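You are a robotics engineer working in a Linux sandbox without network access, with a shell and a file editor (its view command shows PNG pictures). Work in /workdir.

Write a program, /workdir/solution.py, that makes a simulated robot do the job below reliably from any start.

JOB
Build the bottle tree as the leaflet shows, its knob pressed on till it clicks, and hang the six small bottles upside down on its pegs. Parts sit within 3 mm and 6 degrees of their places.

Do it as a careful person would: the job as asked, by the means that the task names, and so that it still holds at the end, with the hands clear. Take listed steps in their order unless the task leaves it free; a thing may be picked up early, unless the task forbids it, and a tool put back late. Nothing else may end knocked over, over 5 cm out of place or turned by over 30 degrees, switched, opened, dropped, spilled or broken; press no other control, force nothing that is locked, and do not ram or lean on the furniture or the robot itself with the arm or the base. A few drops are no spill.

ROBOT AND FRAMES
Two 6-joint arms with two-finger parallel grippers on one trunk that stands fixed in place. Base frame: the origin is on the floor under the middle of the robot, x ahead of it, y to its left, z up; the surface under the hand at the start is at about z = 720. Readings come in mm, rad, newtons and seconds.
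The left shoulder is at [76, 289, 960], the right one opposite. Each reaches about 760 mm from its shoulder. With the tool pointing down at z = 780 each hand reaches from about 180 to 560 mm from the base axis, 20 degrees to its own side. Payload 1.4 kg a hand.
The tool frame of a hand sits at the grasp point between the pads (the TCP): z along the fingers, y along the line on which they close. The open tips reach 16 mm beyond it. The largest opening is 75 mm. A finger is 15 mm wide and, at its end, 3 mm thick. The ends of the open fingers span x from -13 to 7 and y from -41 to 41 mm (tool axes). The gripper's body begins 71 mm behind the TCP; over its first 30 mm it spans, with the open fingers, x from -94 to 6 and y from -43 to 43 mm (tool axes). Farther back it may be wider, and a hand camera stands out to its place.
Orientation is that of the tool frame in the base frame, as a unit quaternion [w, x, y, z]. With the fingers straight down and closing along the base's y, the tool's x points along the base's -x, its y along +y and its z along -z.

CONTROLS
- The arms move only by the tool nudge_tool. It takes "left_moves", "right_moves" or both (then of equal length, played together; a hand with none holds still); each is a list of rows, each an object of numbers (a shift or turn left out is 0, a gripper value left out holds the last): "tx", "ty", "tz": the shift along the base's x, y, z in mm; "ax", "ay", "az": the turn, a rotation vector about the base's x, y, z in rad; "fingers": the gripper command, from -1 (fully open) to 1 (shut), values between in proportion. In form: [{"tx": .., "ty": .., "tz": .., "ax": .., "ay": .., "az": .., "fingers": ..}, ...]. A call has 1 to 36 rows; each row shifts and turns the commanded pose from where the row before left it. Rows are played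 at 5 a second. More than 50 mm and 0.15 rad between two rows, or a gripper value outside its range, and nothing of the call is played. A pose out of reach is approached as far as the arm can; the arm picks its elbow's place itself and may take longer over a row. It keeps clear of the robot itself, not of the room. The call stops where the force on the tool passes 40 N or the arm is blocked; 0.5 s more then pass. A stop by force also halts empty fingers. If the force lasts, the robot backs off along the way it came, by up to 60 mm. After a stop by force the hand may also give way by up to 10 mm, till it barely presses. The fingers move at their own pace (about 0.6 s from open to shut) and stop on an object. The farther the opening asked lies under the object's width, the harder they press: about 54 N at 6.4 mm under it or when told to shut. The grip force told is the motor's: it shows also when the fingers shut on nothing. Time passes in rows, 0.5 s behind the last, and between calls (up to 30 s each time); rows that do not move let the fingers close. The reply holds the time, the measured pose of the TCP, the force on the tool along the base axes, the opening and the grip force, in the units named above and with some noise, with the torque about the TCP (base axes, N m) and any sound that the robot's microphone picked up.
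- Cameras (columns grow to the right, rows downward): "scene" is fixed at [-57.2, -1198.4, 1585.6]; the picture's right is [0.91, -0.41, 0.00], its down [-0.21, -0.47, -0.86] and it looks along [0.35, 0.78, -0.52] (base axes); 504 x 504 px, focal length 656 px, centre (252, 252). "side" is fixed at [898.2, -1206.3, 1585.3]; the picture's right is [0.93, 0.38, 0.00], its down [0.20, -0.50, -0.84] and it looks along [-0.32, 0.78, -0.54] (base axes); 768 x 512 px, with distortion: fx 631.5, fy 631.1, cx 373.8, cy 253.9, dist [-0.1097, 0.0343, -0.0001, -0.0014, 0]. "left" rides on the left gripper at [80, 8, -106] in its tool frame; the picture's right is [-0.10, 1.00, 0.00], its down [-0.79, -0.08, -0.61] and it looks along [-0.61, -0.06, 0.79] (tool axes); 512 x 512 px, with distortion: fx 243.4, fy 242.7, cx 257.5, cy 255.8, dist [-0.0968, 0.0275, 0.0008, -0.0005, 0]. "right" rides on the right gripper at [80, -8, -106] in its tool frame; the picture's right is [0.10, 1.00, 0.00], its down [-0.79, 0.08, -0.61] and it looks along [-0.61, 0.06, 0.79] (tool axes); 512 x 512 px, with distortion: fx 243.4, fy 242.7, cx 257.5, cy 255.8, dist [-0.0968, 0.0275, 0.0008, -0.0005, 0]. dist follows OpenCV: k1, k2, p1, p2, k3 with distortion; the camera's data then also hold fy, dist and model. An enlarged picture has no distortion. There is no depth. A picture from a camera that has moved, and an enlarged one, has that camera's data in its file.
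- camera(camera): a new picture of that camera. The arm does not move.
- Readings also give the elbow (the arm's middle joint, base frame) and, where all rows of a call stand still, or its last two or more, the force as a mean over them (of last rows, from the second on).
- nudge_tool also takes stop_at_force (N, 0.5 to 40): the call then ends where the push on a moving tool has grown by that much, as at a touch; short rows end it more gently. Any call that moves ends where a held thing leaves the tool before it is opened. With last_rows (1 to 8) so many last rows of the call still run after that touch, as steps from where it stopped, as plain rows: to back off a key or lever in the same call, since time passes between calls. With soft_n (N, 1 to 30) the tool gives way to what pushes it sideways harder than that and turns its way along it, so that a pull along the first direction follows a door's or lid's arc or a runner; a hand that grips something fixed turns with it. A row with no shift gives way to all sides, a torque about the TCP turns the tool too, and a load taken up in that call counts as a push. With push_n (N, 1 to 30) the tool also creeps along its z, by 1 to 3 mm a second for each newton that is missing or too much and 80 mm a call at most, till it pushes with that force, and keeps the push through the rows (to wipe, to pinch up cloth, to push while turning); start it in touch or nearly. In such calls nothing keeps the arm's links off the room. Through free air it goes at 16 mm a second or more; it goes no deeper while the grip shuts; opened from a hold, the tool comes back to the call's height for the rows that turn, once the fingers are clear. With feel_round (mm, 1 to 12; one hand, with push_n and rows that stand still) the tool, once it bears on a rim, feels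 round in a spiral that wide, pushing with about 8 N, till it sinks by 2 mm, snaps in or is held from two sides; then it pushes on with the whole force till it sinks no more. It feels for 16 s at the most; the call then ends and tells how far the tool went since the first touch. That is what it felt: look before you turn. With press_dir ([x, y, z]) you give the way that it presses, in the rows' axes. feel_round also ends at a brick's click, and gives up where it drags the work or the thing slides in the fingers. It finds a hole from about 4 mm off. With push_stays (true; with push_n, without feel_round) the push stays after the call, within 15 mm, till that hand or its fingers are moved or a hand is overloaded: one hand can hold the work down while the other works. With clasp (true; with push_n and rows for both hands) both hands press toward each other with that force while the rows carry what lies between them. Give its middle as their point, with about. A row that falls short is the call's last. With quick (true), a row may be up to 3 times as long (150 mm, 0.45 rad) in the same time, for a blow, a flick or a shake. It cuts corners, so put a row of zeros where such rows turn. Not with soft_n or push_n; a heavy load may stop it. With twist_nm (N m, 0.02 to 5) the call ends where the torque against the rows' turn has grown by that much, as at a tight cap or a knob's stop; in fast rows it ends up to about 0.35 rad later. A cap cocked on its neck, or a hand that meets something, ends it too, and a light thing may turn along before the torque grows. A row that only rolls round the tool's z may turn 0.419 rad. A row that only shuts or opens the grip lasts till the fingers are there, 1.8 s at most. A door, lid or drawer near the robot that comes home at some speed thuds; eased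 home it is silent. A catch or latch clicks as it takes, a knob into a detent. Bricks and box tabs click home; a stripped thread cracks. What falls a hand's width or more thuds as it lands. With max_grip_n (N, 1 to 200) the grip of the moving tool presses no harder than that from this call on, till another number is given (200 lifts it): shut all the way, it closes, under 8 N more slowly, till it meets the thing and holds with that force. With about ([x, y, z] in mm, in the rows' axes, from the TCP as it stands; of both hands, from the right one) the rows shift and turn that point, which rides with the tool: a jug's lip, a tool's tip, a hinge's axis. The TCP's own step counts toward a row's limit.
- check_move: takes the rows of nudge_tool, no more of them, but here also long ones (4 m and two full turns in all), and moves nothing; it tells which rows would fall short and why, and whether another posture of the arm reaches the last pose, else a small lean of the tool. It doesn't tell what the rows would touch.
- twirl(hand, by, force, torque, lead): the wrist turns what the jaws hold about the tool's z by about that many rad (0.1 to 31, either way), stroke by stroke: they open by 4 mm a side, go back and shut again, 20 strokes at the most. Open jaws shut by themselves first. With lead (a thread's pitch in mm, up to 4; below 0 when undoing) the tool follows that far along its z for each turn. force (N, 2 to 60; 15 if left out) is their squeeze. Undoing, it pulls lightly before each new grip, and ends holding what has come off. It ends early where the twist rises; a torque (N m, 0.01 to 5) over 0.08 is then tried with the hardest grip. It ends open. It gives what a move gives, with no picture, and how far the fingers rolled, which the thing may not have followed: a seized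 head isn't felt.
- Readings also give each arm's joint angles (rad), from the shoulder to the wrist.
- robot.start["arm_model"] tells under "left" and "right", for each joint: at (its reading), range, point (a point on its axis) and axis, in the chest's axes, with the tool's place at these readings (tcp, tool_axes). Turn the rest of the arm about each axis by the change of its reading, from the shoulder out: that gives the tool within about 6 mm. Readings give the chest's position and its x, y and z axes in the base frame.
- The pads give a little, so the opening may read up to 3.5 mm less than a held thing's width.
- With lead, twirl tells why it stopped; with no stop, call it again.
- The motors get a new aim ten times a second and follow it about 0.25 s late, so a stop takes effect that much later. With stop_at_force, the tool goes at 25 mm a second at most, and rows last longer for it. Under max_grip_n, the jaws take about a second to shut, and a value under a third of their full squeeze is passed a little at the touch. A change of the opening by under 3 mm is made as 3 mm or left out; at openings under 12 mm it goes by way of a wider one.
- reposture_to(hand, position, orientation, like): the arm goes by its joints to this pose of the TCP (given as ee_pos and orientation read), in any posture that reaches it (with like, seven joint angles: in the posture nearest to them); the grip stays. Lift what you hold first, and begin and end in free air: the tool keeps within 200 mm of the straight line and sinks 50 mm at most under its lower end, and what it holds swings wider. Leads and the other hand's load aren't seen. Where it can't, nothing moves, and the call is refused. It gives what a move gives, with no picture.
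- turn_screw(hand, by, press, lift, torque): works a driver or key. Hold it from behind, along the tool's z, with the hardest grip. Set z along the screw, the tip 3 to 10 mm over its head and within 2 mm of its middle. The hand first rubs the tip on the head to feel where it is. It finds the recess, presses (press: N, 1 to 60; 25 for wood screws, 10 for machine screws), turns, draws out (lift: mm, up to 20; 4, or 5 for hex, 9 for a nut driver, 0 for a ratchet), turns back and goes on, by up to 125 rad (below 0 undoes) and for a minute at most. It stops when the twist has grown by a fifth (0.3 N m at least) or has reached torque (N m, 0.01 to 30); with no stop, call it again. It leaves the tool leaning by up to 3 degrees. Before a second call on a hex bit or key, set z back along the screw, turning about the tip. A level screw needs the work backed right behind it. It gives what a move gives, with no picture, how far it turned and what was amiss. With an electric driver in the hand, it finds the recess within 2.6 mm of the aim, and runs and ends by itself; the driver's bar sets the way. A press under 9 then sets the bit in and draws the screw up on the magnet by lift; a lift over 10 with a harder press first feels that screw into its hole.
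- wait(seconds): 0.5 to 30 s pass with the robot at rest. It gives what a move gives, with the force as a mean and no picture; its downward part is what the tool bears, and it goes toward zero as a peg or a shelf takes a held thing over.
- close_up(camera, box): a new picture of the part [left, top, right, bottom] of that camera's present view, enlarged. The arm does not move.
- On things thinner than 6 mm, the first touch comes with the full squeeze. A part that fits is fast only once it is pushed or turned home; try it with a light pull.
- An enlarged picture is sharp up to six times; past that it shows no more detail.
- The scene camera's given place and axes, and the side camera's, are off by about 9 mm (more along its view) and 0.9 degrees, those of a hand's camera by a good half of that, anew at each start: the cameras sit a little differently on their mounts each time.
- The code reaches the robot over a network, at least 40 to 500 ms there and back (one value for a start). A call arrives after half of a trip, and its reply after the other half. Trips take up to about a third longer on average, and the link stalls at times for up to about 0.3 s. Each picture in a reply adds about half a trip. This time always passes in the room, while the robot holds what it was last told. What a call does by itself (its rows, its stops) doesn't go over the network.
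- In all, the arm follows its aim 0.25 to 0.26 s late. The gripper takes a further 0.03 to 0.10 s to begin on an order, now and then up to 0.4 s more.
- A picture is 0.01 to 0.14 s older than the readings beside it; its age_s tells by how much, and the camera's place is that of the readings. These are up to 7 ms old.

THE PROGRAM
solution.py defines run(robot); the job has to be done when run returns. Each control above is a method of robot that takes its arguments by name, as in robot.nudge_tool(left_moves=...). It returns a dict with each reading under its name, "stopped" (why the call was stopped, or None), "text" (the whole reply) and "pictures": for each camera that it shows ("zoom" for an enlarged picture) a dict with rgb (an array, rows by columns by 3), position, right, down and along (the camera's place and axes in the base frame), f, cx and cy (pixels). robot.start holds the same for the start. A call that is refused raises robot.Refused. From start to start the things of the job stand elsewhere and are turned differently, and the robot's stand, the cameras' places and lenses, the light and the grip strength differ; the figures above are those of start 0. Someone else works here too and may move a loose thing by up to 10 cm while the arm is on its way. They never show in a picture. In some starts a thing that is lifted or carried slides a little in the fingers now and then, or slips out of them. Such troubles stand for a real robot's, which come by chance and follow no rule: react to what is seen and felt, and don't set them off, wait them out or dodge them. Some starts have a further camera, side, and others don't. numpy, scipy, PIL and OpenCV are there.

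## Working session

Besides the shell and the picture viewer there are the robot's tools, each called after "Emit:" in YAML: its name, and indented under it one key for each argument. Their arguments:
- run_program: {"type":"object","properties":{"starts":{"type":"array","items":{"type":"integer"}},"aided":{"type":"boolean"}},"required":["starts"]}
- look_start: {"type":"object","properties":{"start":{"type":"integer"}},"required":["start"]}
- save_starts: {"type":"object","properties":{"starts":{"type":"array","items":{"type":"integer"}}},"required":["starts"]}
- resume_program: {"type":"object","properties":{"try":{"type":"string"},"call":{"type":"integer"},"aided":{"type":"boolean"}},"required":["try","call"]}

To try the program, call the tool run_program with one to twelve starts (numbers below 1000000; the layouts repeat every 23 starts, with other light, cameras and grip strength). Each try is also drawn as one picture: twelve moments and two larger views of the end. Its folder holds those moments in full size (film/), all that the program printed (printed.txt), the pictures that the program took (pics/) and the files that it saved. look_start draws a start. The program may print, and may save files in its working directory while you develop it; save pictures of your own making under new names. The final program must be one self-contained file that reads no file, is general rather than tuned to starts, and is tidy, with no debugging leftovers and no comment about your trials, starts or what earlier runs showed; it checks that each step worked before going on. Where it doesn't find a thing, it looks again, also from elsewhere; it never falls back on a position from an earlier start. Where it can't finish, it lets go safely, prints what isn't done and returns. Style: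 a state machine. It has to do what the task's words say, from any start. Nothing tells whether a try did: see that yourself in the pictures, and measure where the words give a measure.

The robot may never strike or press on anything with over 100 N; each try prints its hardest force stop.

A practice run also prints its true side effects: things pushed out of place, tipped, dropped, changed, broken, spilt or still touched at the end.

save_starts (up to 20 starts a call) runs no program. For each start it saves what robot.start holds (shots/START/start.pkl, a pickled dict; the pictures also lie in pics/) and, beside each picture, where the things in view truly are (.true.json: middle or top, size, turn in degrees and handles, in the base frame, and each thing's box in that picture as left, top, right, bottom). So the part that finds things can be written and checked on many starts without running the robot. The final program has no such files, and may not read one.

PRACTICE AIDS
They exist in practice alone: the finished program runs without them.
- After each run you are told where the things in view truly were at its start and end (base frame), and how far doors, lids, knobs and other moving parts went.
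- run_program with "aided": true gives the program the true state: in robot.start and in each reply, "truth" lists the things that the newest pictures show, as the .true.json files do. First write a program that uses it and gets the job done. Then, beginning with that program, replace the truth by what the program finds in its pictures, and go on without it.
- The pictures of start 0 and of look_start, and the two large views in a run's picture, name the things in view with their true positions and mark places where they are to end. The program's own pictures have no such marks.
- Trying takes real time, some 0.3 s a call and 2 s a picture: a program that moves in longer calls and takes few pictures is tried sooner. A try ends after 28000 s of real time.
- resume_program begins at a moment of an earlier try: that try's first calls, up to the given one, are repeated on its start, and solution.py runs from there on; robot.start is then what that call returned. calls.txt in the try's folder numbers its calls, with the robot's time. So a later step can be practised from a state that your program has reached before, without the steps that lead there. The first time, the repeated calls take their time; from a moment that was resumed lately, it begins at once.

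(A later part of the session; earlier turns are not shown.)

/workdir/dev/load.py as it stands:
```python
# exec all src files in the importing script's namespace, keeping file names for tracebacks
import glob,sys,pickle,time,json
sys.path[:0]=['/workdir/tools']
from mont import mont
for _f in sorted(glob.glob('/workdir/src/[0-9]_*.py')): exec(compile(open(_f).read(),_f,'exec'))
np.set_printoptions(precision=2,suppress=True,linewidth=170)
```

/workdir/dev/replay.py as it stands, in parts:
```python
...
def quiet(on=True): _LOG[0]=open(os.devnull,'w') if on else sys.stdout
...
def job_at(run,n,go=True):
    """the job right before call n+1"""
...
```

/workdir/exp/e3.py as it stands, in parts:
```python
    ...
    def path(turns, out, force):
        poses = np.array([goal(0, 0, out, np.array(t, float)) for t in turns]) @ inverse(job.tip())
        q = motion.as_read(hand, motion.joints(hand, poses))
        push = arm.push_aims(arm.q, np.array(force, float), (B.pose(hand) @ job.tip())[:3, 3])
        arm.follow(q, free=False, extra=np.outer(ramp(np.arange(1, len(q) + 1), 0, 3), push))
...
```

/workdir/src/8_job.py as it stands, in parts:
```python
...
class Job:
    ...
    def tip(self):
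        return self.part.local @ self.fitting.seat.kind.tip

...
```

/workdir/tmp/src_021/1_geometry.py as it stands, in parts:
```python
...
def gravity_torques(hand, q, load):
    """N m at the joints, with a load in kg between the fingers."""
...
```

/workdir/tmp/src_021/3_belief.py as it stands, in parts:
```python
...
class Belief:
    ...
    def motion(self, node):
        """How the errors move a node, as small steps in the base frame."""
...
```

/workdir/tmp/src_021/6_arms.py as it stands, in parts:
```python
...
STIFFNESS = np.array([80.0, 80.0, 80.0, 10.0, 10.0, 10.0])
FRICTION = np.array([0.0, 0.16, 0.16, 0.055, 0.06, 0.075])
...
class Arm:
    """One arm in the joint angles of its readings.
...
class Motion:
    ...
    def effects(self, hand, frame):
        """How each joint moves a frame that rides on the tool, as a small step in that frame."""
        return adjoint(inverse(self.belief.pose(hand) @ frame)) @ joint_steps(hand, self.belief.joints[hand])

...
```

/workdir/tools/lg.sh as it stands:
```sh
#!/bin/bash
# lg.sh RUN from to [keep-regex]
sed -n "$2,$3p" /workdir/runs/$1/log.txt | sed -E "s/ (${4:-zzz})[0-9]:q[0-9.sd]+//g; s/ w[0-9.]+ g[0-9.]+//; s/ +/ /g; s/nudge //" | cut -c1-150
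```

Emit:
run_program:
  starts: [138,142,143,145,146,148,150,152]

```text
start 138: the program ran to its end; ended at 1578 s after 1065 calls; force stops 0; side effects: bt bottle1 broken; picture: runs/021_start138/film.png
truly, at the start (base frame, mm): bottle tree foot middle [429.0, -71.0, 785.0], turned -94.0 degrees; upper tier middle [678.0, 439.0, 768.0], turned 0.0 degrees; draining peg middle [327.0, 248.0, 785.0], turned -89.0 degrees; small sauce bottle middle [641.0, -126.0, 800.0], turned 43.0 degrees; draining peg middle [377.0, 249.0, 785.0], turned -89.0 degrees; small sauce bottle middle [473.0, -391.0, 800.0], turned 170.0 degrees; draining peg middle [328.0, 198.0, 785.0], turned -89.0 degrees; small sauce bottle middle [674.0, -347.0, 800.0], turned 139.0 degrees; draining peg middle [378.0, 199.0, 785.0], turned -89.0 degrees; small sauce bottle middle [395.0, -287.0, 800.0], turned 154.0 degrees; draining peg middle [329.0, 148.0, 785.0], turned -89.0 degrees; small sauce bottle middle [489.0, -278.0, 800.0], turned -141.0 degrees; draining peg middle [379.0, 149.0, 785.0], turned -89.0 degrees; small sauce bottle middle [618.0, -531.0, 800.0], turned 17.0 degrees; top knob middle [648.0, 152.0, 738.0], turned 50.0 degrees; peg holder middle [353.0, 199.0, 740.0], turned -89.0 degrees
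truly, at the end (base frame, mm): bottle tree foot middle [430.0, -51.0, 785.0], turned -19.0 degrees; upper tier middle [433.0, -38.0, 879.0], turned -19.0 degrees; draining peg middle [472.0, -97.0, 926.0], turned -140.0 degrees; small sauce bottle middle [397.0, -149.0, 853.0], turned 46.0 degrees; small sauce bottle middle [1148.0, -10147.0, -59991.0], turned 127.0 degrees; small sauce bottle middle [459.0, 55.0, 951.0], turned -166.0 degrees; small sauce bottle middle [532.0, -31.0, 853.0], turned 87.0 degrees; small sauce bottle middle [362.0, 27.0, 853.0], turned 102.0 degrees; small sauce bottle middle [327.0, -64.0, 957.0], turned 118.0 degrees; top knob middle [428.0, -45.0, 934.0], turned 3.0 degrees; peg holder middle [355.0, 197.0, 740.0], turned -89.0 degrees
Not done: the upper bottles; the bottle is not to be seen.
calls 1065 t 1578 cpu 408 {'survey': 4, 'turn': 5, 'fetch': 15, 'enter': 13, 'regrip': 0, 'put_down': 0, 'check': 13} ['DROP knob', 'DROP bottle', 'the bottle is not to be seen', 'the bottle is not to be seen']

start 142: the program ran to its end; ended at 1200 s after 759 calls; force stops 0; side effects: none; picture: runs/021_start142/film.png
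truly, at the start (base frame, mm): bottle tree foot middle [453.0, -14.0, 785.0], turned -179.0 degrees; upper tier middle [487.0, 266.0, 768.0], turned 165.0 degrees; draining peg middle [306.0, 266.0, 785.0], turned -95.0 degrees; small sauce bottle middle [466.0, -332.0, 800.0], turned -110.0 degrees; draining peg middle [356.0, 261.0, 785.0], turned -95.0 degrees; small sauce bottle middle [765.0, -338.0, 800.0], turned 100.0 degrees; draining peg middle [301.0, 216.0, 785.0], turned -95.0 degrees; small sauce bottle middle [382.0, -416.0, 800.0], turned -43.0 degrees; draining peg middle [351.0, 211.0, 785.0], turned -95.0 degrees; small sauce bottle middle [588.0, -209.0, 800.0], turned 56.0 degrees; draining peg middle [297.0, 166.0, 785.0], turned -95.0 degrees; small sauce bottle middle [740.0, -215.0, 800.0], turned -85.0 degrees; draining peg middle [347.0, 161.0, 785.0], turned -95.0 degrees; small sauce bottle middle [486.0, -470.0, 800.0], turned 96.0 degrees; top knob middle [532.0, 381.0, 738.0], turned 101.0 degrees; peg holder middle [326.0, 213.0, 740.0], turned -95.0 degrees
truly, at the end (base frame, mm): bottle tree foot middle [465.0, -16.0, 785.0], turned -144.0 degrees; upper tier middle [471.0, -24.0, 878.0], turned -144.0 degrees; small sauce bottle middle [362.0, -26.0, 956.0], turned 151.0 degrees; small sauce bottle middle [422.0, -110.0, 853.0], turned -109.0 degrees; small sauce bottle middle [526.0, -99.0, 955.0], turned -39.0 degrees; small sauce bottle middle [568.0, -6.0, 853.0], turned -175.0 degrees; small sauce bottle middle [404.0, 68.0, 853.0], turned -144.0 degrees; small sauce bottle middle [506.0, 79.0, 956.0], turned -55.0 degrees; top knob middle [465.0, -15.0, 933.0], turned 109.0 degrees; peg holder middle [327.0, 212.0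, 740.0], turned -95.0 degrees
The bottle tree is built and the six bottles hang on it.
calls 759 t 1198 cpu 137 {'survey': 6, 'turn': 4, 'fetch': 19, 'enter': 14, 'regrip': 0, 'put_down': 0, 'check': 14} ['DROP upper tier', 'the knob is not where it was', 'DROP peg', 'DROP bottle', 'DROP bottle']

start 143: the program ran to its end; ended at 1245 s after 976 calls; force stops 0; side effects: none; picture: runs/021_start143/film.png
truly, at the start (base frame, mm): bottle tree foot middle [427.0, 4.0, 785.0], turned -105.0 degrees; upper tier middle [523.0, 480.0, 768.0], turned -37.0 degrees; draining peg middle [465.0, 330.0, 785.0], turned -94.0 degrees; small sauce bottle middle [756.0, 5.0, 800.0], turned -163.0 degrees; draining peg middle [515.0, 327.0, 785.0], turned -94.0 degrees; small sauce bottle middle [572.0, -244.0, 800.0], turned 0.0 degrees; draining peg middle [462.0, 280.0, 785.0], turned -94.0 degrees; small sauce bottle middle [697.0, -210.0, 800.0], turned 130.0 degrees; draining peg middle [512.0, 277.0, 785.0], turned -94.0 degrees; small sauce bottle middle [441.0, -259.0, 800.0], turned 14.0 degrees; draining peg middle [459.0, 230.0, 785.0], turned -94.0 degrees; small sauce bottle middle [685.0, -420.0, 800.0], turned -83.0 degrees; draining peg middle [509.0, 227.0, 785.0], turned -94.0 degrees; small sauce bottle middle [545.0, -389.0, 800.0], turned -107.0 degrees; top knob middle [398.0, 482.0, 738.0], turned -113.0 degrees; peg holder middle [487.0, 278.0, 740.0], turned -94.0 degrees
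truly, at the end (base frame, mm): bottle tree foot middle [412.0, 0.0, 785.0], turned -53.0 degrees; upper tier middle [421.0, 7.0, 878.0], turned -53.0 degrees; small sauce bottle middle [424.0, -103.0, 956.0], turned 42.0 degrees; small sauce bottle middle [508.0, -41.0, 853.0], turned -38.0 degrees; small sauce bottle middle [329.0, -62.0, 853.0], turned 79.0 degrees; small sauce bottle middle [495.0, 62.0, 956.0], turned 100.0 degrees; small sauce bottle middle [318.0, 42.0, 956.0], turned -105.0 degrees; small sauce bottle middle [400.0, 103.0, 853.0], turned 24.0 degrees; top knob middle [413.0, 0.0, 933.0], turned -137.0 degrees; peg holder middle [487.0, 278.0, 740.0], turned -94.0 degrees
The bottle tree is built and the six bottles hang on it.
calls 976 t 1245 cpu 298 {'survey': 4, 'turn': 3, 'fetch': 18, 'enter': 14, 'regrip': 0, 'put_down': 1, 'check': 14} ['DROP peg', 'DROP bottle', 'the bottle is not to be seen', 'the bottle has moved']

start 145: the program ran to its end; ended at 1197 s after 965 calls; force stops 0; side effects: bt bottle3 broken; picture: runs/021_start145/film.png
truly, at the start (base frame, mm): bottle tree foot middle [470.0, -71.0, 785.0], turned -74.0 degrees; upper tier middle [379.0, 384.0, 768.0], turned 93.0 degrees; draining peg middle [342.0, 263.0, 785.0], turned -111.0 degrees; small sauce bottle middle [485.0, -379.0, 800.0], turned 113.0 degrees; draining peg middle [389.0, 245.0, 785.0], turned -111.0 degrees; small sauce bottle middle [375.0, -481.0, 800.0], turned 78.0 degrees; draining peg middle [324.0, 216.0, 785.0], turned -111.0 degrees; small sauce bottle middle [576.0, -449.0, 800.0], turned -94.0 degrees; draining peg middle [371.0, 198.0, 785.0], turned -111.0 degrees; small sauce bottle middle [679.0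, -94.0, 800.0], turned -112.0 degrees; draining peg middle [306.0, 169.0, 785.0], turned -111.0 degrees; small sauce bottle middle [636.0, -300.0, 800.0], turned 98.0 degrees; draining peg middle [353.0, 151.0, 785.0], turned -111.0 degrees; small sauce bottle middle [464.0, -297.0, 800.0], turned -160.0 degrees; top knob middle [621.0, 335.0, 738.0], turned 11.0 degrees; peg holder middle [347.0, 207.0, 740.0], turned -111.0 degrees
truly, at the end (base frame, mm): bottle tree foot middle [474.0, -66.0, 785.0], turned -21.0 degrees; upper tier middle [461.0, -66.0, 879.0], turned 99.0 degrees; small sauce bottle middle [437.0, -163.0, 853.0], turned 102.0 degrees; draining peg middle [510.0, -115.0, 925.0], turned -144.0 degrees; small sauce bottle middle [505.0, 34.0, 956.0], turned -24.0 degrees; small sauce bottle middle [364.0, -77.0, 951.0], turned 132.0 degrees; small sauce bottle middle [-614.0, -10359.0, -59922.0], turned -159.0 degrees; small sauce bottle middle [576.0, -50.0, 853.0], turned 144.0 degrees; small sauce bottle middle [409.0, 15.0, 853.0], turned -146.0 degrees; top knob middle [468.0, -63.0, 934.0], turned 20.0 degrees; peg holder middle [349.0, 206.0, 740.0], turned -111.0 degrees
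Not done: the upper bottles; the bottle is not to be seen.
calls 965 t 1197 cpu 309 {'survey': 5, 'turn': 4, 'fetch': 15, 'enter': 13, 'regrip': 1, 'put_down': 0, 'check': 15} ['DROP bottle', 'the bottle is not where it was', 'the bottle is not to be seen', 'the bottle is not where it was', 'the bottle is not to be seen']

start 146: the program ran to its end; ended at 1224 s after 918 calls; force stops 0; side effects: none; picture: runs/021_start146/film.png
truly, at the start (base frame, mm): bottle tree foot middle [537.0, -128.0, 785.0], turned -93.0 degrees; upper tier middle [613.0, 333.0, 768.0], turned 11.0 degrees; draining peg middle [448.0, 193.0, 785.0], turned -121.0 degrees; small sauce bottle middle [498.0, -357.0, 800.0], turned 171.0 degrees; draining peg middle [491.0, 167.0, 785.0], turned -121.0 degrees; small sauce bottle middle [488.0, -513.0, 800.0], turned 96.0 degrees; draining peg middle [423.0, 150.0, 785.0], turned -121.0 degrees; small sauce bottle middle [412.0, -607.0, 800.0], turned -74.0 degrees; draining peg middle [466.0, 124.0, 785.0], turned -121.0 degrees; small sauce bottle middle [650.0, -345.0, 800.0], turned 139.0 degrees; draining peg middle [397.0, 107.0, 785.0], turned -121.0 degrees; small sauce bottle middle [592.0, -573.0, 800.0], turned 115.0 degrees; draining peg middle [440.0, 81.0, 785.0], turned -121.0 degrees; small sauce bottle middle [398.0, -507.0, 800.0], turned 71.0 degrees; top knob middle [601.0, 116.0, 738.0], turned -1.0 degrees; peg holder middle [444.0, 137.0, 740.0], turned -121.0 degrees
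truly, at the end (base frame, mm): bottle tree foot middle [518.0, -95.0, 785.0], turned -176.0 degrees; upper tier middle [527.0, -88.0, 878.0], turned -55.0 degrees; small sauce bottle middle [433.0, -153.0, 853.0], turned -138.0 degrees; small sauce bottle middle [511.0, 8.0, 853.0], turned -11.0 degrees; small sauce bottle middle [425.0, -49.0, 955.0], turned -139.0 degrees; small sauce bottle middle [612.0, -140.0, 853.0], turned -16.0 degrees; small sauce bottle middle [603.0, -35.0, 955.0], turned 145.0 degrees; small sauce bottle middle [529.0, -197.0, 956.0], turned -52.0 degrees; top knob middle [518.0, -94.0, 933.0], turned -55.0 degrees; peg holder middle [445.0, 136.0, 740.0], turned -121.0 degrees
The bottle tree is built and the six bottles hang on it.
calls 918 t 1223 cpu 159 {'survey': 6, 'turn': 5, 'fetch': 22, 'enter': 14, 'regrip': 0, 'put_down': 1, 'check': 14} ['DROP peg', 'DROP peg', 'DROP bottle', 'the fingers do not get round the bottle', 'the bottle has moved', 'the bottle has moved', 'DROP bottle', 'the bottle is not where it was']

start 148: the program ran to its end; ended at 539 s after 368 calls; force stops 0; side effects: none; picture: runs/021_start148/film.png
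truly, at the start (base frame, mm): bottle tree foot middle [447.0, -109.0, 785.0], turned -5.0 degrees; upper tier middle [612.0, 94.0, 768.0], turned 158.0 degrees; draining peg middle [423.0, 209.0, 785.0], turned -74.0 degrees; small sauce bottle middle [332.0, -421.0, 800.0], turned -155.0 degrees; draining peg middle [471.0, 223.0, 785.0], turned -74.0 degrees; small sauce bottle middle [435.0, -519.0, 800.0], turned 71.0 degrees; draining peg middle [437.0, 161.0, 785.0], turned -74.0 degrees; small sauce bottle middle [285.0, -648.0, 800.0], turned -85.0 degrees; draining peg middle [485.0, 175.0, 785.0], turned -74.0 degrees; small sauce bottle middle [312.0, -511.0, 800.0], turned 21.0 degrees; draining peg middle [451.0, 113.0, 785.0], turned -74.0 degrees; small sauce bottle middle [451.0, -398.0, 800.0], turned -144.0 degrees; draining peg middle [499.0, 127.0, 785.0], turned -74.0 degrees; small sauce bottle middle [648.0, -364.0, 800.0], turned -145.0 degrees; top knob middle [608.0, 216.0, 738.0], turned -112.0 degrees; peg holder middle [461.0, 168.0, 740.0], turned -74.0 degrees
truly, at the end (base frame, mm): bottle tree foot middle [452.0, -106.0, 785.0], turned -5.0 degrees; upper tier middle [442.0, -110.0, 878.0], turned 115.0 degrees; draining peg middle [458.0, -39.0, 920.0], turned -58.0 degrees; small sauce bottle middle [332.0, -421.0, 800.0], turned -155.0 degrees; draining peg middle [392.0, -134.0, 919.0], turned -12.0 degrees; small sauce bottle middle [435.0, -519.0, 800.0], turned 71.0 degrees; draining peg middle [447.0, -173.0, 817.0], turned -161.0 degrees; small sauce bottle middle [285.0, -648.0, 800.0], turned -85.0 degrees; draining peg middle [513.0, -77.0, 817.0], turned -154.0 degrees; small sauce bottle middle [312.0, -511.0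, 800.0], turned 21.0 degrees; draining peg middle [396.0, -68.0, 817.0], turned -35.0 degrees; small sauce bottle middle [451.0, -398.0, 800.0], turned -144.0 degrees; draining peg middle [569.0, -33.0, 728.0], turned -145.0 degrees; small sauce bottle middle [648.0, -364.0, 800.0], turned -145.0 degrees; top knob middle [452.0, -106.0, 933.0], turned -131.0 degrees; peg holder middle [462.0, 167.0, 740.0], turned -74.0 degrees
Not done: the upper pegs, the lower bottles, the upper bottles; neither hand can take the peg.
calls 368 t 539 cpu 86 {'survey': 4, 'turn': 0, 'fetch': 12, 'enter': 7, 'regrip': 0, 'put_down': 0, 'check': 7} ['DROP upper tier', 'DROP peg', 'DROP peg', 'the fingers do not get round the peg', 'the fingers do not get round the peg', 'neither hand can take the peg', 'neither hand can take the peg', 'neither hand can take the peg', 'neither hand can take the peg', 'neither hand can take the peg']

start 150: the program ran to its end; ended at 1499 s after 990 calls; force stops 0; side effects: none; picture: runs/021_start150/film.png
truly, at the start (base frame, mm): bottle tree foot middle [500.0, -49.0, 785.0], turned -93.0 degrees; upper tier middle [572.0, 186.0, 768.0], turned 88.0 degrees; draining peg middle [414.0, 254.0, 785.0], turned -121.0 degrees; small sauce bottle middle [511.0, -277.0, 800.0], turned -23.0 degrees; draining peg middle [457.0, 229.0, 785.0], turned -121.0 degrees; small sauce bottle middle [383.0, -499.0, 800.0], turned 97.0 degrees; draining peg middle [388.0, 211.0, 785.0], turned -121.0 degrees; small sauce bottle middle [679.0, -374.0, 800.0], turned -34.0 degrees; draining peg middle [431.0, 186.0, 785.0], turned -121.0 degrees; small sauce bottle middle [707.0, -173.0, 800.0], turned -159.0 degrees; draining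 peg middle [363.0, 168.0, 785.0], turned -121.0 degrees; small sauce bottle middle [398.0, -269.0, 800.0], turned -149.0 degrees; draining peg middle [406.0, 142.0, 785.0], turned -121.0 degrees; small sauce bottle middle [437.0, -380.0, 800.0], turned -43.0 degrees; top knob middle [549.0, 448.0, 738.0], turned 165.0 degrees; peg holder middle [410.0, 198.0, 740.0], turned -121.0 degrees
truly, at the end (base frame, mm): bottle tree foot middle [515.0, -61.0, 785.0], turned 88.0 degrees; upper tier middle [521.0, -52.0, 878.0], turned -32.0 degrees; small sauce bottle middle [619.0, -66.0, 853.0], turned 4.0 degrees; small sauce bottle middle [568.0, 27.0, 956.0], turned 116.0 degrees; small sauce bottle middle [412.0, -58.0, 955.0], turned -8.0 degrees; small sauce bottle middle [460.0, -149.0, 853.0], turned -10.0 degrees; small sauce bottle middle [467.0, 31.0, 853.0], turned 44.0 degrees; small sauce bottle middle [565.0, -152.0, 956.0], turned 51.0 degrees; top knob middle [515.0, -61.0, 933.0], turned -105.0 degrees; peg holder middle [410.0, 197.0, 740.0], turned -121.0 degrees
The bottle tree is built and the six bottles hang on it.
calls 990 t 1496 cpu 172 {'survey': 5, 'turn': 3, 'fetch': 18, 'enter': 18, 'regrip': 0, 'put_down': 0, 'check': 14} ['DROP upper tier', 'DROP knob', 'DROP bottle', 'DROP bottle', 'the bottle does not go onto its seat', 'the bottle does not go onto its seat', 'the bottle does not go onto its seat', 'the bottle does not go onto its seat']

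start 152: the program ran to its end; ended at 739 s after 430 calls; force stops 0; side effects: none; picture: runs/021_start152/film.png
truly, at the start (base frame, mm): bottle tree foot middle [413.0, 3.0, 785.0], turned 1.0 degrees; upper tier middle [564.0, 248.0, 768.0], turned -3.0 degrees; draining peg middle [404.0, 314.0, 785.0], turned -89.0 degrees; small sauce bottle middle [416.0, -250.0, 800.0], turned -35.0 degrees; draining peg middle [454.0, 316.0, 785.0], turned -89.0 degrees; small sauce bottle middle [635.0, -106.0, 800.0], turned 167.0 degrees; draining peg middle [405.0, 264.0, 785.0], turned -89.0 degrees; small sauce bottle middle [486.0, -330.0, 800.0], turned 103.0 degrees; draining peg middle [455.0, 266.0, 785.0], turned -89.0 degrees; small sauce bottle middle [600.0, 137.0, 800.0], turned -95.0 degrees; draining peg middle [407.0, 214.0, 785.0], turned -89.0 degrees; small sauce bottle middle [609.0, -324.0, 800.0], turned 171.0 degrees; draining peg middle [457.0, 216.0, 785.0], turned -89.0 degrees; small sauce bottle middle [337.0, -378.0, 800.0], turned 144.0 degrees; top knob middle [389.0, 470.0, 738.0], turned -172.0 degrees; peg holder middle [430.0, 265.0, 740.0], turned -89.0 degrees
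truly, at the end (base frame, mm): bottle tree foot middle [417.0, 2.0, 785.0], turned 1.0 degrees; upper tier middle [408.0, -4.0, 878.0], turned 122.0 degrees; draining peg middle [358.0, 35.0, 817.0], turned 151.0 degrees; small sauce bottle middle [416.0, -250.0, 800.0], turned -35.0 degrees; draining peg middle [418.0, -65.0, 817.0], turned -109.0 degrees; small sauce bottle middle [635.0, -106.0, 800.0], turned 167.0 degrees; draining peg middle [575.0, 79.0, 728.0], turned -108.0 degrees; small sauce bottle middle [486.0, -330.0, 800.0], turned 103.0 degrees; draining peg middle [475.0, 37.0, 817.0], turned -113.0 degrees; small sauce bottle middle [600.0, 137.0, 800.0], turned -95.0 degrees; draining peg middle [416.0, 68.0, 920.0], turned 64.0 degrees; small sauce bottle middle [609.0, -324.0, 800.0], turned 171.0 degrees; draining peg middle [360.0, -33.0, 919.0], turned 119.0 degrees; small sauce bottle middle [337.0, -378.0, 800.0], turned 144.0 degrees; top knob middle [417.0, 2.0, 933.0], turned 116.0 degrees; peg holder middle [433.0, 265.0, 740.0], turned -89.0 degrees
Not done: the upper pegs, the lower bottles, the upper bottles; neither hand can take the peg.
calls 430 t 739 cpu 121 {'survey': 5, 'turn': 0, 'fetch': 12, 'enter': 7, 'regrip': 1, 'put_down': 1, 'check': 8} ['DROP upper tier', 'DROP peg', 'DROP peg', 'DROP peg', 'neither hand can take the peg', 'neither hand can take the peg', 'neither hand can take the peg', 'neither hand can take the peg', 'neither hand can take the peg']
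```

```bash
cd /workdir; grep -nE "^==|!!|\*\*" runs/021_start150/log.txt | awk '/SETBACK|DROP/{print prev; print} {prev=$0}' | cut -c1-120
```

```text
33:== approach @24 t49 cpu15 left tier0
36:  ** DROPPED tier0 2 15
36:  ** DROPPED tier0 2 15
37:  !! SETBACK the left arm stopped: drop
127:== approach @78 t145 cpu46 left knob0
130:  ** DROPPED knob0 5 18
130:  ** DROPPED knob0 5 18
131:  !! SETBACK the left arm stopped: drop
794:== approach @497 t821 cpu98 left bott3
798:  ** DROPPED bott3 12 20
798:  ** DROPPED bott3 12 20
799:  !! SETBACK the left arm stopped: drop
1010:== approach @650 t1086 cpu129 left bott4
1014:  ** DROPPED bott4 11 19
1014:  ** DROPPED bott4 11 19
1015:  !! SETBACK the left arm stopped: drop
1067:== enter @694 t1150 cpu138 
1134:  !! SETBACK the bottle does not go onto its seat
1148:== enter @748 t1204 cpu144 
1216:  !! SETBACK the bottle does not go onto its seat
1230:== enter @803 t1259 cpu150 
1300:  !! SETBACK the bottle does not go onto its seat
1314:== enter @860 t1317 cpu156 
1383:  !! SETBACK the bottle does not go onto its seat
```

```bash
cd /workdir; tools/lg.sh 021_start150 1015 1150 'peg|knob|hold'
```

```text
 !! SETBACK the left arm stopped: drop
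== recover @653 t1096 cpu129 
 #654 t1097 repos l0 p[ 579.1 153.8 1098.6] F[3.7 0.3 1.5]
 miss [ 44.8 -44.7 142.1 -3.4 -27.6 17.7] sd [1.7 2.3 1.2]
== choose @654 t1097 cpu129 
 #655 look scene f498 foot0:q0.94 tier0:q0.75 bott5:q0.83
== survey @655 t1097 cpu129 
 confirm foot0 True
 confirm hold0 True
 #660 look left f243
 #661 look right f243 foot0:q0.80 tier0:q0.64 bott5:q1.00s12
 #664 look scene f2009 bott4:q1.00d2
 #664 look right f1371 bott4:q0.57s8d2
 #664 look side f3251 bott4:q0.86s46
 find bott4 True [643.3 86.6 740. ] yaw 142 up 0.05
 confirm bott5 True
== choose @664 t1097 cpu134 
 #665 look scene f498 foot0:q0.98 tier0:q0.75 bott4:q1.00 bott5:q0.85
== fetch @665 t1097 cpu136 left bott4
 #666 t1112 l15 p[554.4 193.3 814.1] F[-0.6 0. 1.5]
 #667 look left f243 foot0:q0.88 tier0:q0.82 bott4:q0.91d2 bott5:q0.94
 #668 t1115 l8 p[572.9 170.4 749. ] F[-7.4 1.8 2.2]
 #669 look left f434 bott4:q0.87
 #670 t1117 l2 p[573.2 169.5 749.6] F[-5.2 1.4 2. ]
 trim [-0.7 2. 1.2 -0.4 -0.5 -0.1] -> [-0.8 0.5 1. 0. -0.6 -0.2]
 #671 t1118 l1 p[571.7 169.4 749.1] F[-4.4 1.8 1.5]
 #672 t1120 l7 p[570. 171.1 802.1] F[-0.5 0.7 -5.3]
== choose @672 t1120 cpu136 
== hand_over @672 t1120 cpu136 
 #673 t1124 l11 p[371.4 237.8 997. ] F[ 4. -0.2 0.7]
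 #674 t1128 r16 p[ 436.2 122.8 1040.1] F[-8.1 -5.3 -1.8]
 #675 look right f243 foot0:q1.00 tier0:q0.94s13 bott4:q0.84
 #676 t1131 r7 p[ 450. 184.7 1006.8] F[-10. -7.3 -1.6]
 #677 look right f290 bott4:q0.79
 #678 t1133 r2 p[ 447.5 182.1 1007.9] F[-2. -0.8 -1.2]
 trim [-3.4 3. 1.4 -0.5 -0.3 -0. ] -> [ 0.2 -0. 0.1 0.2 0.7 -0.2]
 #679 t1134 r1 p[ 447. 181.7 1008.3] F[-6.1 -3.5 -1. ]
 #680 t1136 l2 p[370.9 238.6 994.9] F[ 0.2 0.1 -0.5]
 #681 t1137 l1 p[371. 238.8 994.9] F[ 0.7 -1.1 -0.1]
 #682 t1139 l7 p[ 329.9 247.4 1051.9] F[-0.1 1. -3. ]
== choose @682 t1139 cpu137 
== approach @682 t1139 cpu137 right bott4
 #683 t1142 l8 p[ 310.3 324.6 1022.1] F[ 2.9 -0.1 3.7]
 #684 t1146 r17 p[ 599.1 -232.9 1091.6] F[-8.8 0.4 -6.7]
 #685 look right f243 bott4:q0.83
 confirm tier0 True
 miss [ 1.2 -0.7 113.3 0.4 0. 0. ] sd [1.1 1. 1. ]
 #690 t1150 r6 p[ 597.3 -225.3 1081.3] F[10.7 -2. 3.1]
 #694 look left f1341 tier0:q0.83s19
 #694 look scene f2990 bott4:q0.94
 #694 look side f3773 tier0:q0.78s14 bott4:q0.85
 #694 look right f1276 bott4:q0.99
== enter @694 t1150 cpu138 
 #695 t1154 r2 p[ 594.3 -220. 1077.9] F[10.8 -0.4 1.8]
 #696 t1155 r2 p[ 594.2 -219.9 1077.6] F[ 1.4 -0.5 -1.6]
 #697 t1156 r2 p[ 593.5 -219.5 1078. ] F[ 4.4 -1.6 -0.3]
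 trim [ 5. 1. 7.3 0.4 -0. -0.4] -> [-0.3 0. -0.1 -0.8 0.7 0.4]
 #698 look right f1293 bott4:q1.00
 miss [-0.7 0.2 93.9 -0.8 0.8 0.6] sd [0.8 0.8 0.6]
 #699 t1159 r5 p[ 594.2 -216.3 1073.6] F[10.3 -3.9 3.8]
 miss [ 4.3 3.1 89. 0.2 -0.6 1. ] sd [0.9 0.8 0.8]
 #700 look right f1317 bott4:q0.99
 miss [ 3.8 3.5 89.4 0.2 -1. 1.3] sd [5. 6.1 3. ]
 #701 t1161 r5 p[ 591.7 -224.4 1081.8] F[ 0.3 1.4 -5.8]
 miss [-0.2 -0.9 98.3 -0.1 -1. 1.6] sd [5.2 6.1 3. ]
 #705 look left f1326 tier0:q0.91s10
 #705 look scene f2990 bott4:q0.95
 #705 look side f3773 tier0:q0.90 bott4:q0.86
 #705 look right f1300 bott4:q1.00
 miss [-0.7 -1.7 96.3 0. 0.1 1.1] sd [0.8 0.9 0.5]
 #706 t1166 r2 p[ 593.9 -221.1 1080.3] F[ 7. -1.3 1.1]
 #707 t1167 r2 p[ 592.1 -218.9 1080.9] F[ 0.1 0.1 -1.4]
 #708 t1168 r2 p[ 591.6 -218.2 1081.4] F[-1.5 -0.7 -2.4]
 trim [-0.7 -1.7 2.3 0. 0.1 1.1] -> [-0.3 0.7 -0.4 -0.8 -0.6 3.2]
 #709 look right f1308 bott4:q0.99
 miss [-0.4 0.9 93.7 -0.8 -0.6 3.2] sd [0.9 0.9 0.7]
 #710 t1170 r5 p[ 590.5 -214.4 1076.2] F[ 8.7 -2. 2.9]
 miss [ 3. 2.4 87.4 -0.1 -1.8 3.2] sd [0.9 1. 0.8]
 #711 look right f1322 bott4:q0.98
 miss [ 1.8 3. 87.5 -0.1 -2.1 3.4] sd [4.2 4.9 2.4]
 #712 t1173 r5 p[ 589.5 -223.3 1085.4] F[-9.7 2. -7.4]
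 miss [-0.8 -0.7 98.9 -0.3 -2.4 3.4] sd [4.3 4.9 2.4]
 #716 look left f1326 tier0:q0.95
 #716 look scene f2990 bott4:q0.94
 #716 look side f3731 tier0:q0.93 bott4:q0.86
 #716 look right f1298 bott4:q0.99
 miss [-0.9 -1.7 98.7 -0.4 -1.6 3.1] sd [0.8 0.9 0.5]
 #717 t1177 r2 p[ 590. -223.7 1084.1] F[-7.3 1.3 -4. ]
 #718 t1178 r2 p[ 590.3 -223.3 1079.1] F[-4.8 0.5 -1.5]
 #719 t1179 r2 p[ 590.6 -221.9 1079. ] F[ 3.3 0.4 -0.4]
 trim [-0.9 -1.7 4.7 -0.4 -1.6 3.1] -> [ 0.3 -1. -0.1 0.7 -0.1 0.3]
 #720 look right f1293 bott4:q0.99
 miss [ 0.9 -0.8 94. 0.7 -0.2 0.1] sd [0.9 0.9 0.7]
 #721 t1182 r5 p[ 591. -218.7 1073.3] F[ 9.2 -2.8 2.8]
 miss [ 5.8 1.3 87.4 1.3 -1.5 0.3] sd [1. 1. 0.8]
 #722 look right f1305 bott4:q0.98
 miss [ 5.2 2.5 87.6 1.5 -2.1 0.5] sd [5.5 6.5 3.2]
 #723 t1184 r5 p[ 587.8 -226. 1083.1] F[-0.8 1.4 -6.8]
 miss [-0.5 -2. 97.5 1. -1.9 0.8] sd [5.6 6.6 3.2]
 #727 look left f1326 tier0:q0.94
 #727 look scene f2990 bott4:q0.97
 #727 look side f3731 tier0:q0.91 bott4:q0.87
 #727 look right f1304 bott4:q0.99
 miss [-1. -2.8 97.1 1. -1.2 0.6] sd [0.8 0.9 0.4]
 #728 t1188 r2 p[ 588.1 -219.8 1080.2] F[ 6.3 -1.5 1.6]
 trim [-1. -2.8 3.1 1. -1.2 0.6] -> [-0.4 -0.2 -0.8 0.8 -1.4 -0.5]
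 #729 look right f1311 bott4:q0.99
 miss [ 0.2 0. 93.4 0.9 -1.5 -0.8] sd [0.9 0.9 0.6]
 #730 t1190 r5 p[ 589. -216.7 1075.1] F[ 9.4 -2.4 2.6]
 miss [ 4.9 2.4 87.5 1.5 -2.8 -0.7] sd [1. 1. 0.8]
 #731 look right f1306 bott4:q0.98
 miss [ 4.1 3.2 87.9 1.6 -3.2 -0.4] sd [5.2 6.2 3. ]
 #732 t1193 r5 p[ 586.9 -224.9 1083.8] F[-1.5 1.4 -6.4]
 miss [ 0.6 -1.3 98. 1.2 -3.3 -0.3] sd [5.3 6.3 2.9]
 #736 look left f1326 tier0:q0.95
 #736 look scene f2990 bott4:q0.97
 #736 look side f3731 tier0:q0.91 bott4:q0.87
 #736 look right f1302 bott4:q0.99
 miss [ 0.1 -2.4 97.6 1. -2.6 -0.6] sd [0.8 0.9 0.5]
 !! SETBACK the bottle does not go onto its seat
== recover @736 t1193 cpu143 
 #737 t1197 r5 p[ 601. -235.5 1093.9] F[-10.3 1.5 -8.3]
== choose @737 t1197 cpu143 
== approach @737 t1197 cpu143 right bott4
 #738 t1199 r4 p[ 600.4 -233.7 1097.2] F[10.6 -2.2 2.2]
 #739 look right f243 bott4:q0.83s11
 confirm tier0 True
 miss [ 4.8 -1.1 116.6 -0.2 -0.5 0.1] sd [1. 1. 0.9]
 #744 t1204 r6 p[ 594.8 -223.4 1082.5] F[10.6 -2.2 3.1]
 #748 look left f1340 tier0:q0.95
 #748 look scene f2990 bott4:q0.97s9d2
 #748 look side f3773 tier0:q0.92s9 bott4:q0.86
 #748 look right f1295 bott4:q0.99
== enter @748 t1204 cpu144 
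 #749 t1208 r2 p[ 592.8 -221.8 1079.9] F[ 0.6 -0.7 1.1]
 #750 t1209 r2 p[ 592.7 -222. 1080.3] F[ 0.6 0.5 -2.9]
```

```bash
cd /workdir; grep -E "#(694|698|700|705|748|803|860|91[0-9]|92[0-9]) look" runs/021_start150/log.txt | cut -c1-150; sed -n 1383,1440p runs/021_start150/log.txt | grep -E "miss|==" ; cat dev/ovs.py
```

```text
  #694 look left f1341 tier0:q0.83s19 knob0:q0.83 peg2:q0.74
  #694 look scene f2990 peg2:q0.89s22 bott4:q0.94
  #694 look side f3773 tier0:q0.78s14 knob0:q0.95 peg2:q0.78s22 peg4:q0.97s13 bott4:q0.85
  #694 look right f1276 bott4:q0.99
  #698 look right f1293 bott4:q1.00
  #700 look right f1317 bott4:q0.99
  #705 look left f1326 tier0:q0.91s10 knob0:q0.86 peg2:q0.87
  #705 look scene f2990 peg2:q1.00 bott4:q0.95
  #705 look side f3773 tier0:q0.90 knob0:q0.98s12 peg2:q0.92s8 peg4:q0.96 bott4:q0.86
  #705 look right f1300 bott4:q1.00
  #748 look left f1340 tier0:q0.95 knob0:q0.87 peg2:q0.83
  #748 look scene f2990 peg2:q1.00 bott4:q0.97s9d2
  #748 look side f3773 tier0:q0.92s9 knob0:q0.98 peg2:q0.91 peg4:q0.96 bott4:q0.86
  #748 look right f1295 bott4:q0.99
  #803 look left f1326 tier0:q0.96 knob0:q0.87 peg2:q0.83
  #803 look scene f2990 peg2:q1.00 bott4:q0.91s9d2
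  #803 look side f3773 tier0:q0.94s9 knob0:q0.98 peg2:q0.93 peg4:q0.94 bott4:q0.84
  #803 look right f1294 bott4:q0.99
  #860 look left f1326 tier0:q0.96 knob0:q0.87 peg2:q0.84
  #860 look scene f2990 peg2:q1.00s9 bott4:q0.95s10d2
  #860 look side f3731 tier0:q0.92 knob0:q0.98 peg2:q0.92 peg4:q0.95 bott4:q0.86
  #860 look right f1298 bott4:q0.99
  #916 look left f1340 tier0:q0.96 knob0:q0.87 peg2:q0.85
  #916 look scene f2990 peg2:q1.00s12 bott4:q0.95d2
  #916 look side f3731 tier0:q0.92 knob0:q0.97 peg2:q0.91 peg4:q0.94 bott4:q0.86
  #916 look right f1294 bott4:q0.99
  #919 look right f1301 bott4:q0.98
  #921 look right f1318 bott4:q0.97
  #929 look right f556 bott4:q0.87
== recover @904 t1362 cpu161 
== choose @905 t1367 cpu161 
== approach @905 t1367 cpu161 right bott4
  miss [  0.1  -0.6 116.5  -0.    0.2  -0.3] sd [1.  1.  0.9]
== enter @916 t1373 cpu162 
  miss [ 0.1 -0.2 96.3 -0.5  0.2  2.3] sd [0.8 0.9 0.6]
  miss [ 0.2  2.8 83.3  0.1 -0.3  2.6] sd [0.9 0.9 0.8]
  miss [-0.7  2.1 81.8 -0.  -0.1  2.6] sd [3.4 4.  2. ]
== feed @921 t1381 cpu163 
  miss [-2.2 -0.9 74.6  0.1  0.5 -0.1] sd [3.4 3.9 2.1]
  miss [-0.2  0.4 64.1  0.3  0.1 -0. ] sd [3.3 3.9 2.1]
  miss [ 0.2  0.3 43.5  0.2  0.2  0.1] sd [3.2 3.7 2.1]
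  miss [-1.1 -0.2 11.8 -0.   0.4 -0. ] sd [3.1 3.5 2.1]
== press @926 t1391 cpu163 
  miss [-0.   0.7 -0.   0.2 -0.1 -0.2] sd [3.  3.4 2.1]
  miss [ 1.2  0.4 -0.7  0.2 -0.3 -0. ] sd [3.1 3.4 2.1]
  miss [ 1.   0.4 -0.2  0.2 -0.3  0.2] sd [3.6 4.1 2.5]
== release @929 t1395 cpu163 
== check @932 t1400 cpu163 
== choose @933 t1400 cpu163 
== fetch @934 t1400 cpu164 right bott5
# ovs.py RUN AT n1 n2 ... : overlay belief of snapshot AT on pictures n
from replay import *
quiet()
run,at=sys.argv[1],int(sys.argv[2])
J,r=job_at(run,at,False);R=r.R;ims=[]
for n in map(int,sys.argv[3:]):
    k=max(m for m in R if m<=n and isinstance(R[m],dict) and 'left_ee_pos' in R[m])
    v=J.eyes.view_of(R[n]['call'][1]['camera'],pic(R,n))
    im=overlay(J.eyes,v,1.5);im=im[:,(im.shape[1]-im.shape[0])//2:][:,:im.shape[0]];cv2.imwrite(f'/workdir/tmp/o{n}.jpg',im);ims.append(f'/workdir/tmp/o{n}.jpg');print(n,v.size)
mont(ims,'/workdir/tmp/m.jpg',min(len(ims),int(os.environ.get('C',4))),int(os.environ.get('S',480)))
```

```bash
cd /workdir/dev; export OMP_NUM_THREADS=1 OPENBLAS_NUM_THREADS=1; C=2 S=700 python ovs.py 021_start150 748 745 746 747 748
```

```text
745 [512 512]
746 [504 504]
747 [768 512]
748 [512 512]
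```

View /workdir/tmp/m.jpg

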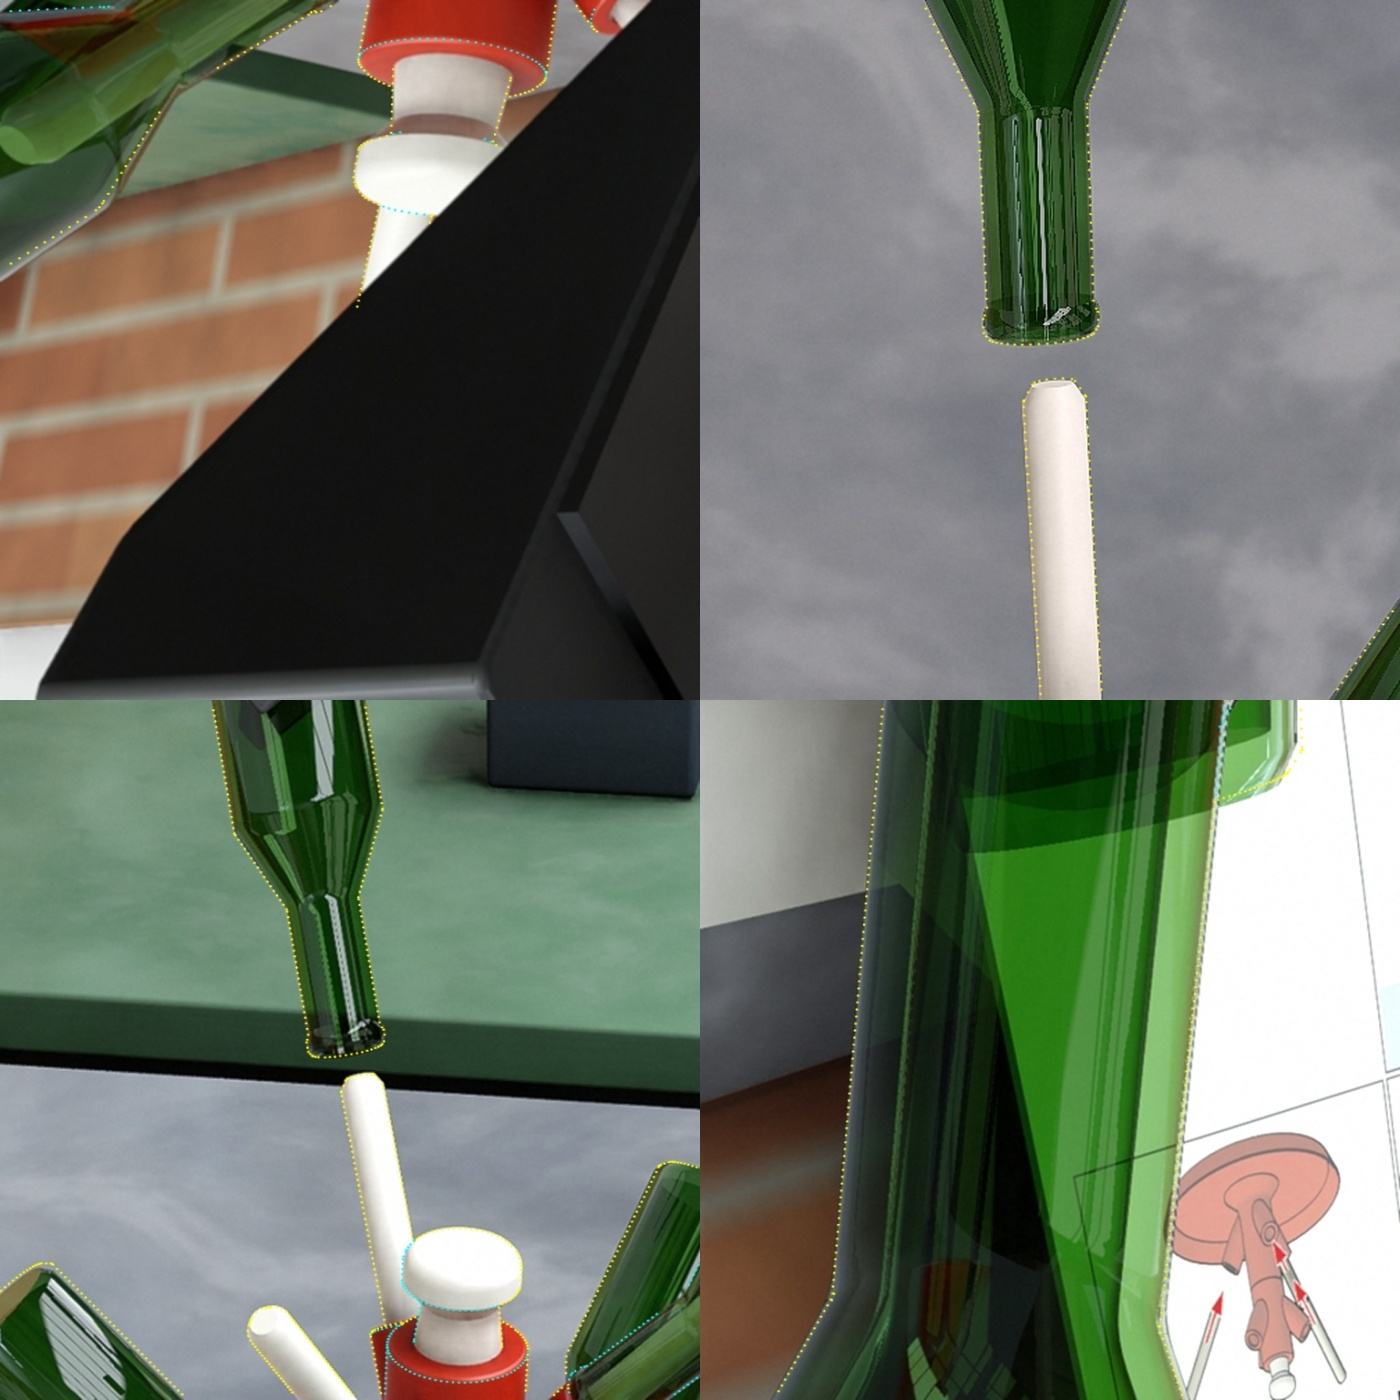

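```bash
cd /workdir/dev; export OMP_NUM_THREADS=1 OPENBLAS_NUM_THREADS=1; cat > t1.py <<'EOF'
from replay import *
quiet()
old=Arm.follow
def follow(self,path,opening=None,free=True,extra=0):
    q0,a0=self.q.copy(),self.aim.copy()
    old(self,path,opening,free,extra)
    print(self.arms.robot.n,len(path),'want',1000*(path[-1]-q0),'got',1000*(self.q-q0),'lag0',1000*(a0-q0),'lag',1000*(self.aim-self.q))
Arm.follow=follow
np.set_printoptions(precision=0)
J,r=job_at('021_start150',736)
J,r=job_at('021_start150',735)
a=J.arms['right'];print(a.q*57,a.band*1000,a.droop*1000,a.droop_here*1000, 1000*FRICTION * np.abs(gravity_torques('right', a.q, a.load)) / STIFFNESS)
np.set_printoptions(precision=2)
print(J.motion.effects('right',J.tip())[:3]/1000)
EOF
python t1.py | sed 's/\. / /g; s/\.\]/]/g; s/  */ /g'
```

```text
695 1 want [ 12 -2 4 14 1 -16] got [ 11 1 3 12 1 -18] lag0 [ 6 -49 14 -52 -8 24] lag [ 5 -44 5 2 34 -14]
696 1 want [ 0 -0 0 -0 9 -0] got [-0 -1 3 -3 2 1] lag0 [ 5 -44 5 2 34 -14] lag [ -1 -17 -16 -22 42 4]
697 1 want [ 0 -0 0 -0 9 -0] got [-2 -0 2 -1 11 -1] lag0 [ -1 -17 -16 -22 42 4] lag [ 1 -18 -14 -24 34 6]
699 4 want [ 17 -28 89 -67 -16 14] got [ 8 -35 90 -92 -14 18] lag0 [ 1 -18 -14 -24 34 6] lag [ 13 -37 11 -31 -10 23]
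701 4 want [-19 1 -38 43 16 -13] got [-19 1 -37 44 20 -21] lag0 [ 13 -37 11 -31 -10 23] lag [ -7 16 -39 3 31 -9]
706 1 want [ 13 -0 -0 -0 -19 -0] got [ 13 -3 11 -18 -26 1] lag0 [ -7 16 -39 3 31 -9] lag [ 4 -13 -23 -10 -1 4]
707 1 want [ 0 -0 0 0 36 -30] got [ -2 2 -1 1 33 -33] lag0 [ 4 -13 -23 -10 -1 4] lag [ 1 -18 -11 -25 40 -13]
708 1 want [ 0 -0 0 -0 0 13] got [-1 -1 2 -1 6 9] lag0 [ 1 -18 -11 -25 40 -13] lag [ -1 -16 -14 -26 10 29]
710 4 want [ 16 -28 86 -64 -15 10] got [ 11 -35 85 -79 -21 14] lag0 [ -1 -16 -14 -26 10 29] lag [ 9 -36 14 -44 -1 24]
712 4 want [-21 12 -55 52 18 -14] got [-19 7 -51 54 15 -18] lag0 [ 9 -36 14 -44 -1 24] lag [ -9 22 -41 1 40 -13]
717 1 want [ 0 15 -0 0 -0 32] got [ -0 2 1 2 -15 48] lag0 [ -9 22 -41 1 40 -13] lag [ -1 27 -13 -28 29 10]
718 1 want [ 0 13 -0 0 -0 -0] got [ 1 10 -3 7 0 -2] lag0 [ -1 27 -13 -28 29 10] lag [ -2 21 -9 -34 14 3]
719 1 want [ 11 -0 0 -0 -19 -0] got [ 6 -4 5 -5 -12 1] lag0 [ -2 21 -9 -34 14 3] lag [ 8 -8 -17 -26 -14 0]
721 4 want [ 17 -25 79 -61 -14 13] got [ 11 -28 77 -79 -21 13] lag0 [ 8 -8 -17 -26 -14 0] lag [ 12 -36 14 -42 -3 23]
723 4 want [-17 0 -47 51 14 -11] got [-18 1 -46 57 21 -21] lag0 [ 12 -36 14 -42 -3 23] lag [ -6 -18 -39 -3 28 -9]
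728 1 want [ 20 -0 0 -0 -29 -0] got [ 19 -1 4 0 -33 16] lag0 [ -6 -18 -39 -3 28 -9] lag [ 5 -12 -16 -32 -5 -14]
730 4 want [ 15 -21 74 -59 -12 10] got [ 11 -24 68 -72 -23 13] lag0 [ 5 -12 -16 -32 -5 -14] lag [ 9 -38 19 -48 1 20]
732 4 want [-19 -1 -42 47 16 -12] got [-19 2 -43 51 17 -20] lag0 [ 9 -38 19 -48 1 20] lag [ -7 -40 -36 -3 34 -10]
[ -2 24 -19 31 30 20] [ 6 9 11 22 20 20] [-2 -1 -4 -6 2 -1] [ 1 1 -0 0 1 -1] [ 0 21 14 9 2 1]
[[-0.32 0.23 -0.02 -0.16 -0.22 -0.11]
 [ 0.29 -0.15 -0.24 -0.18 0.09 0.11]
 [-0.29 -0.39 -0.35 -0.16 -0.04 -0 ]]
```

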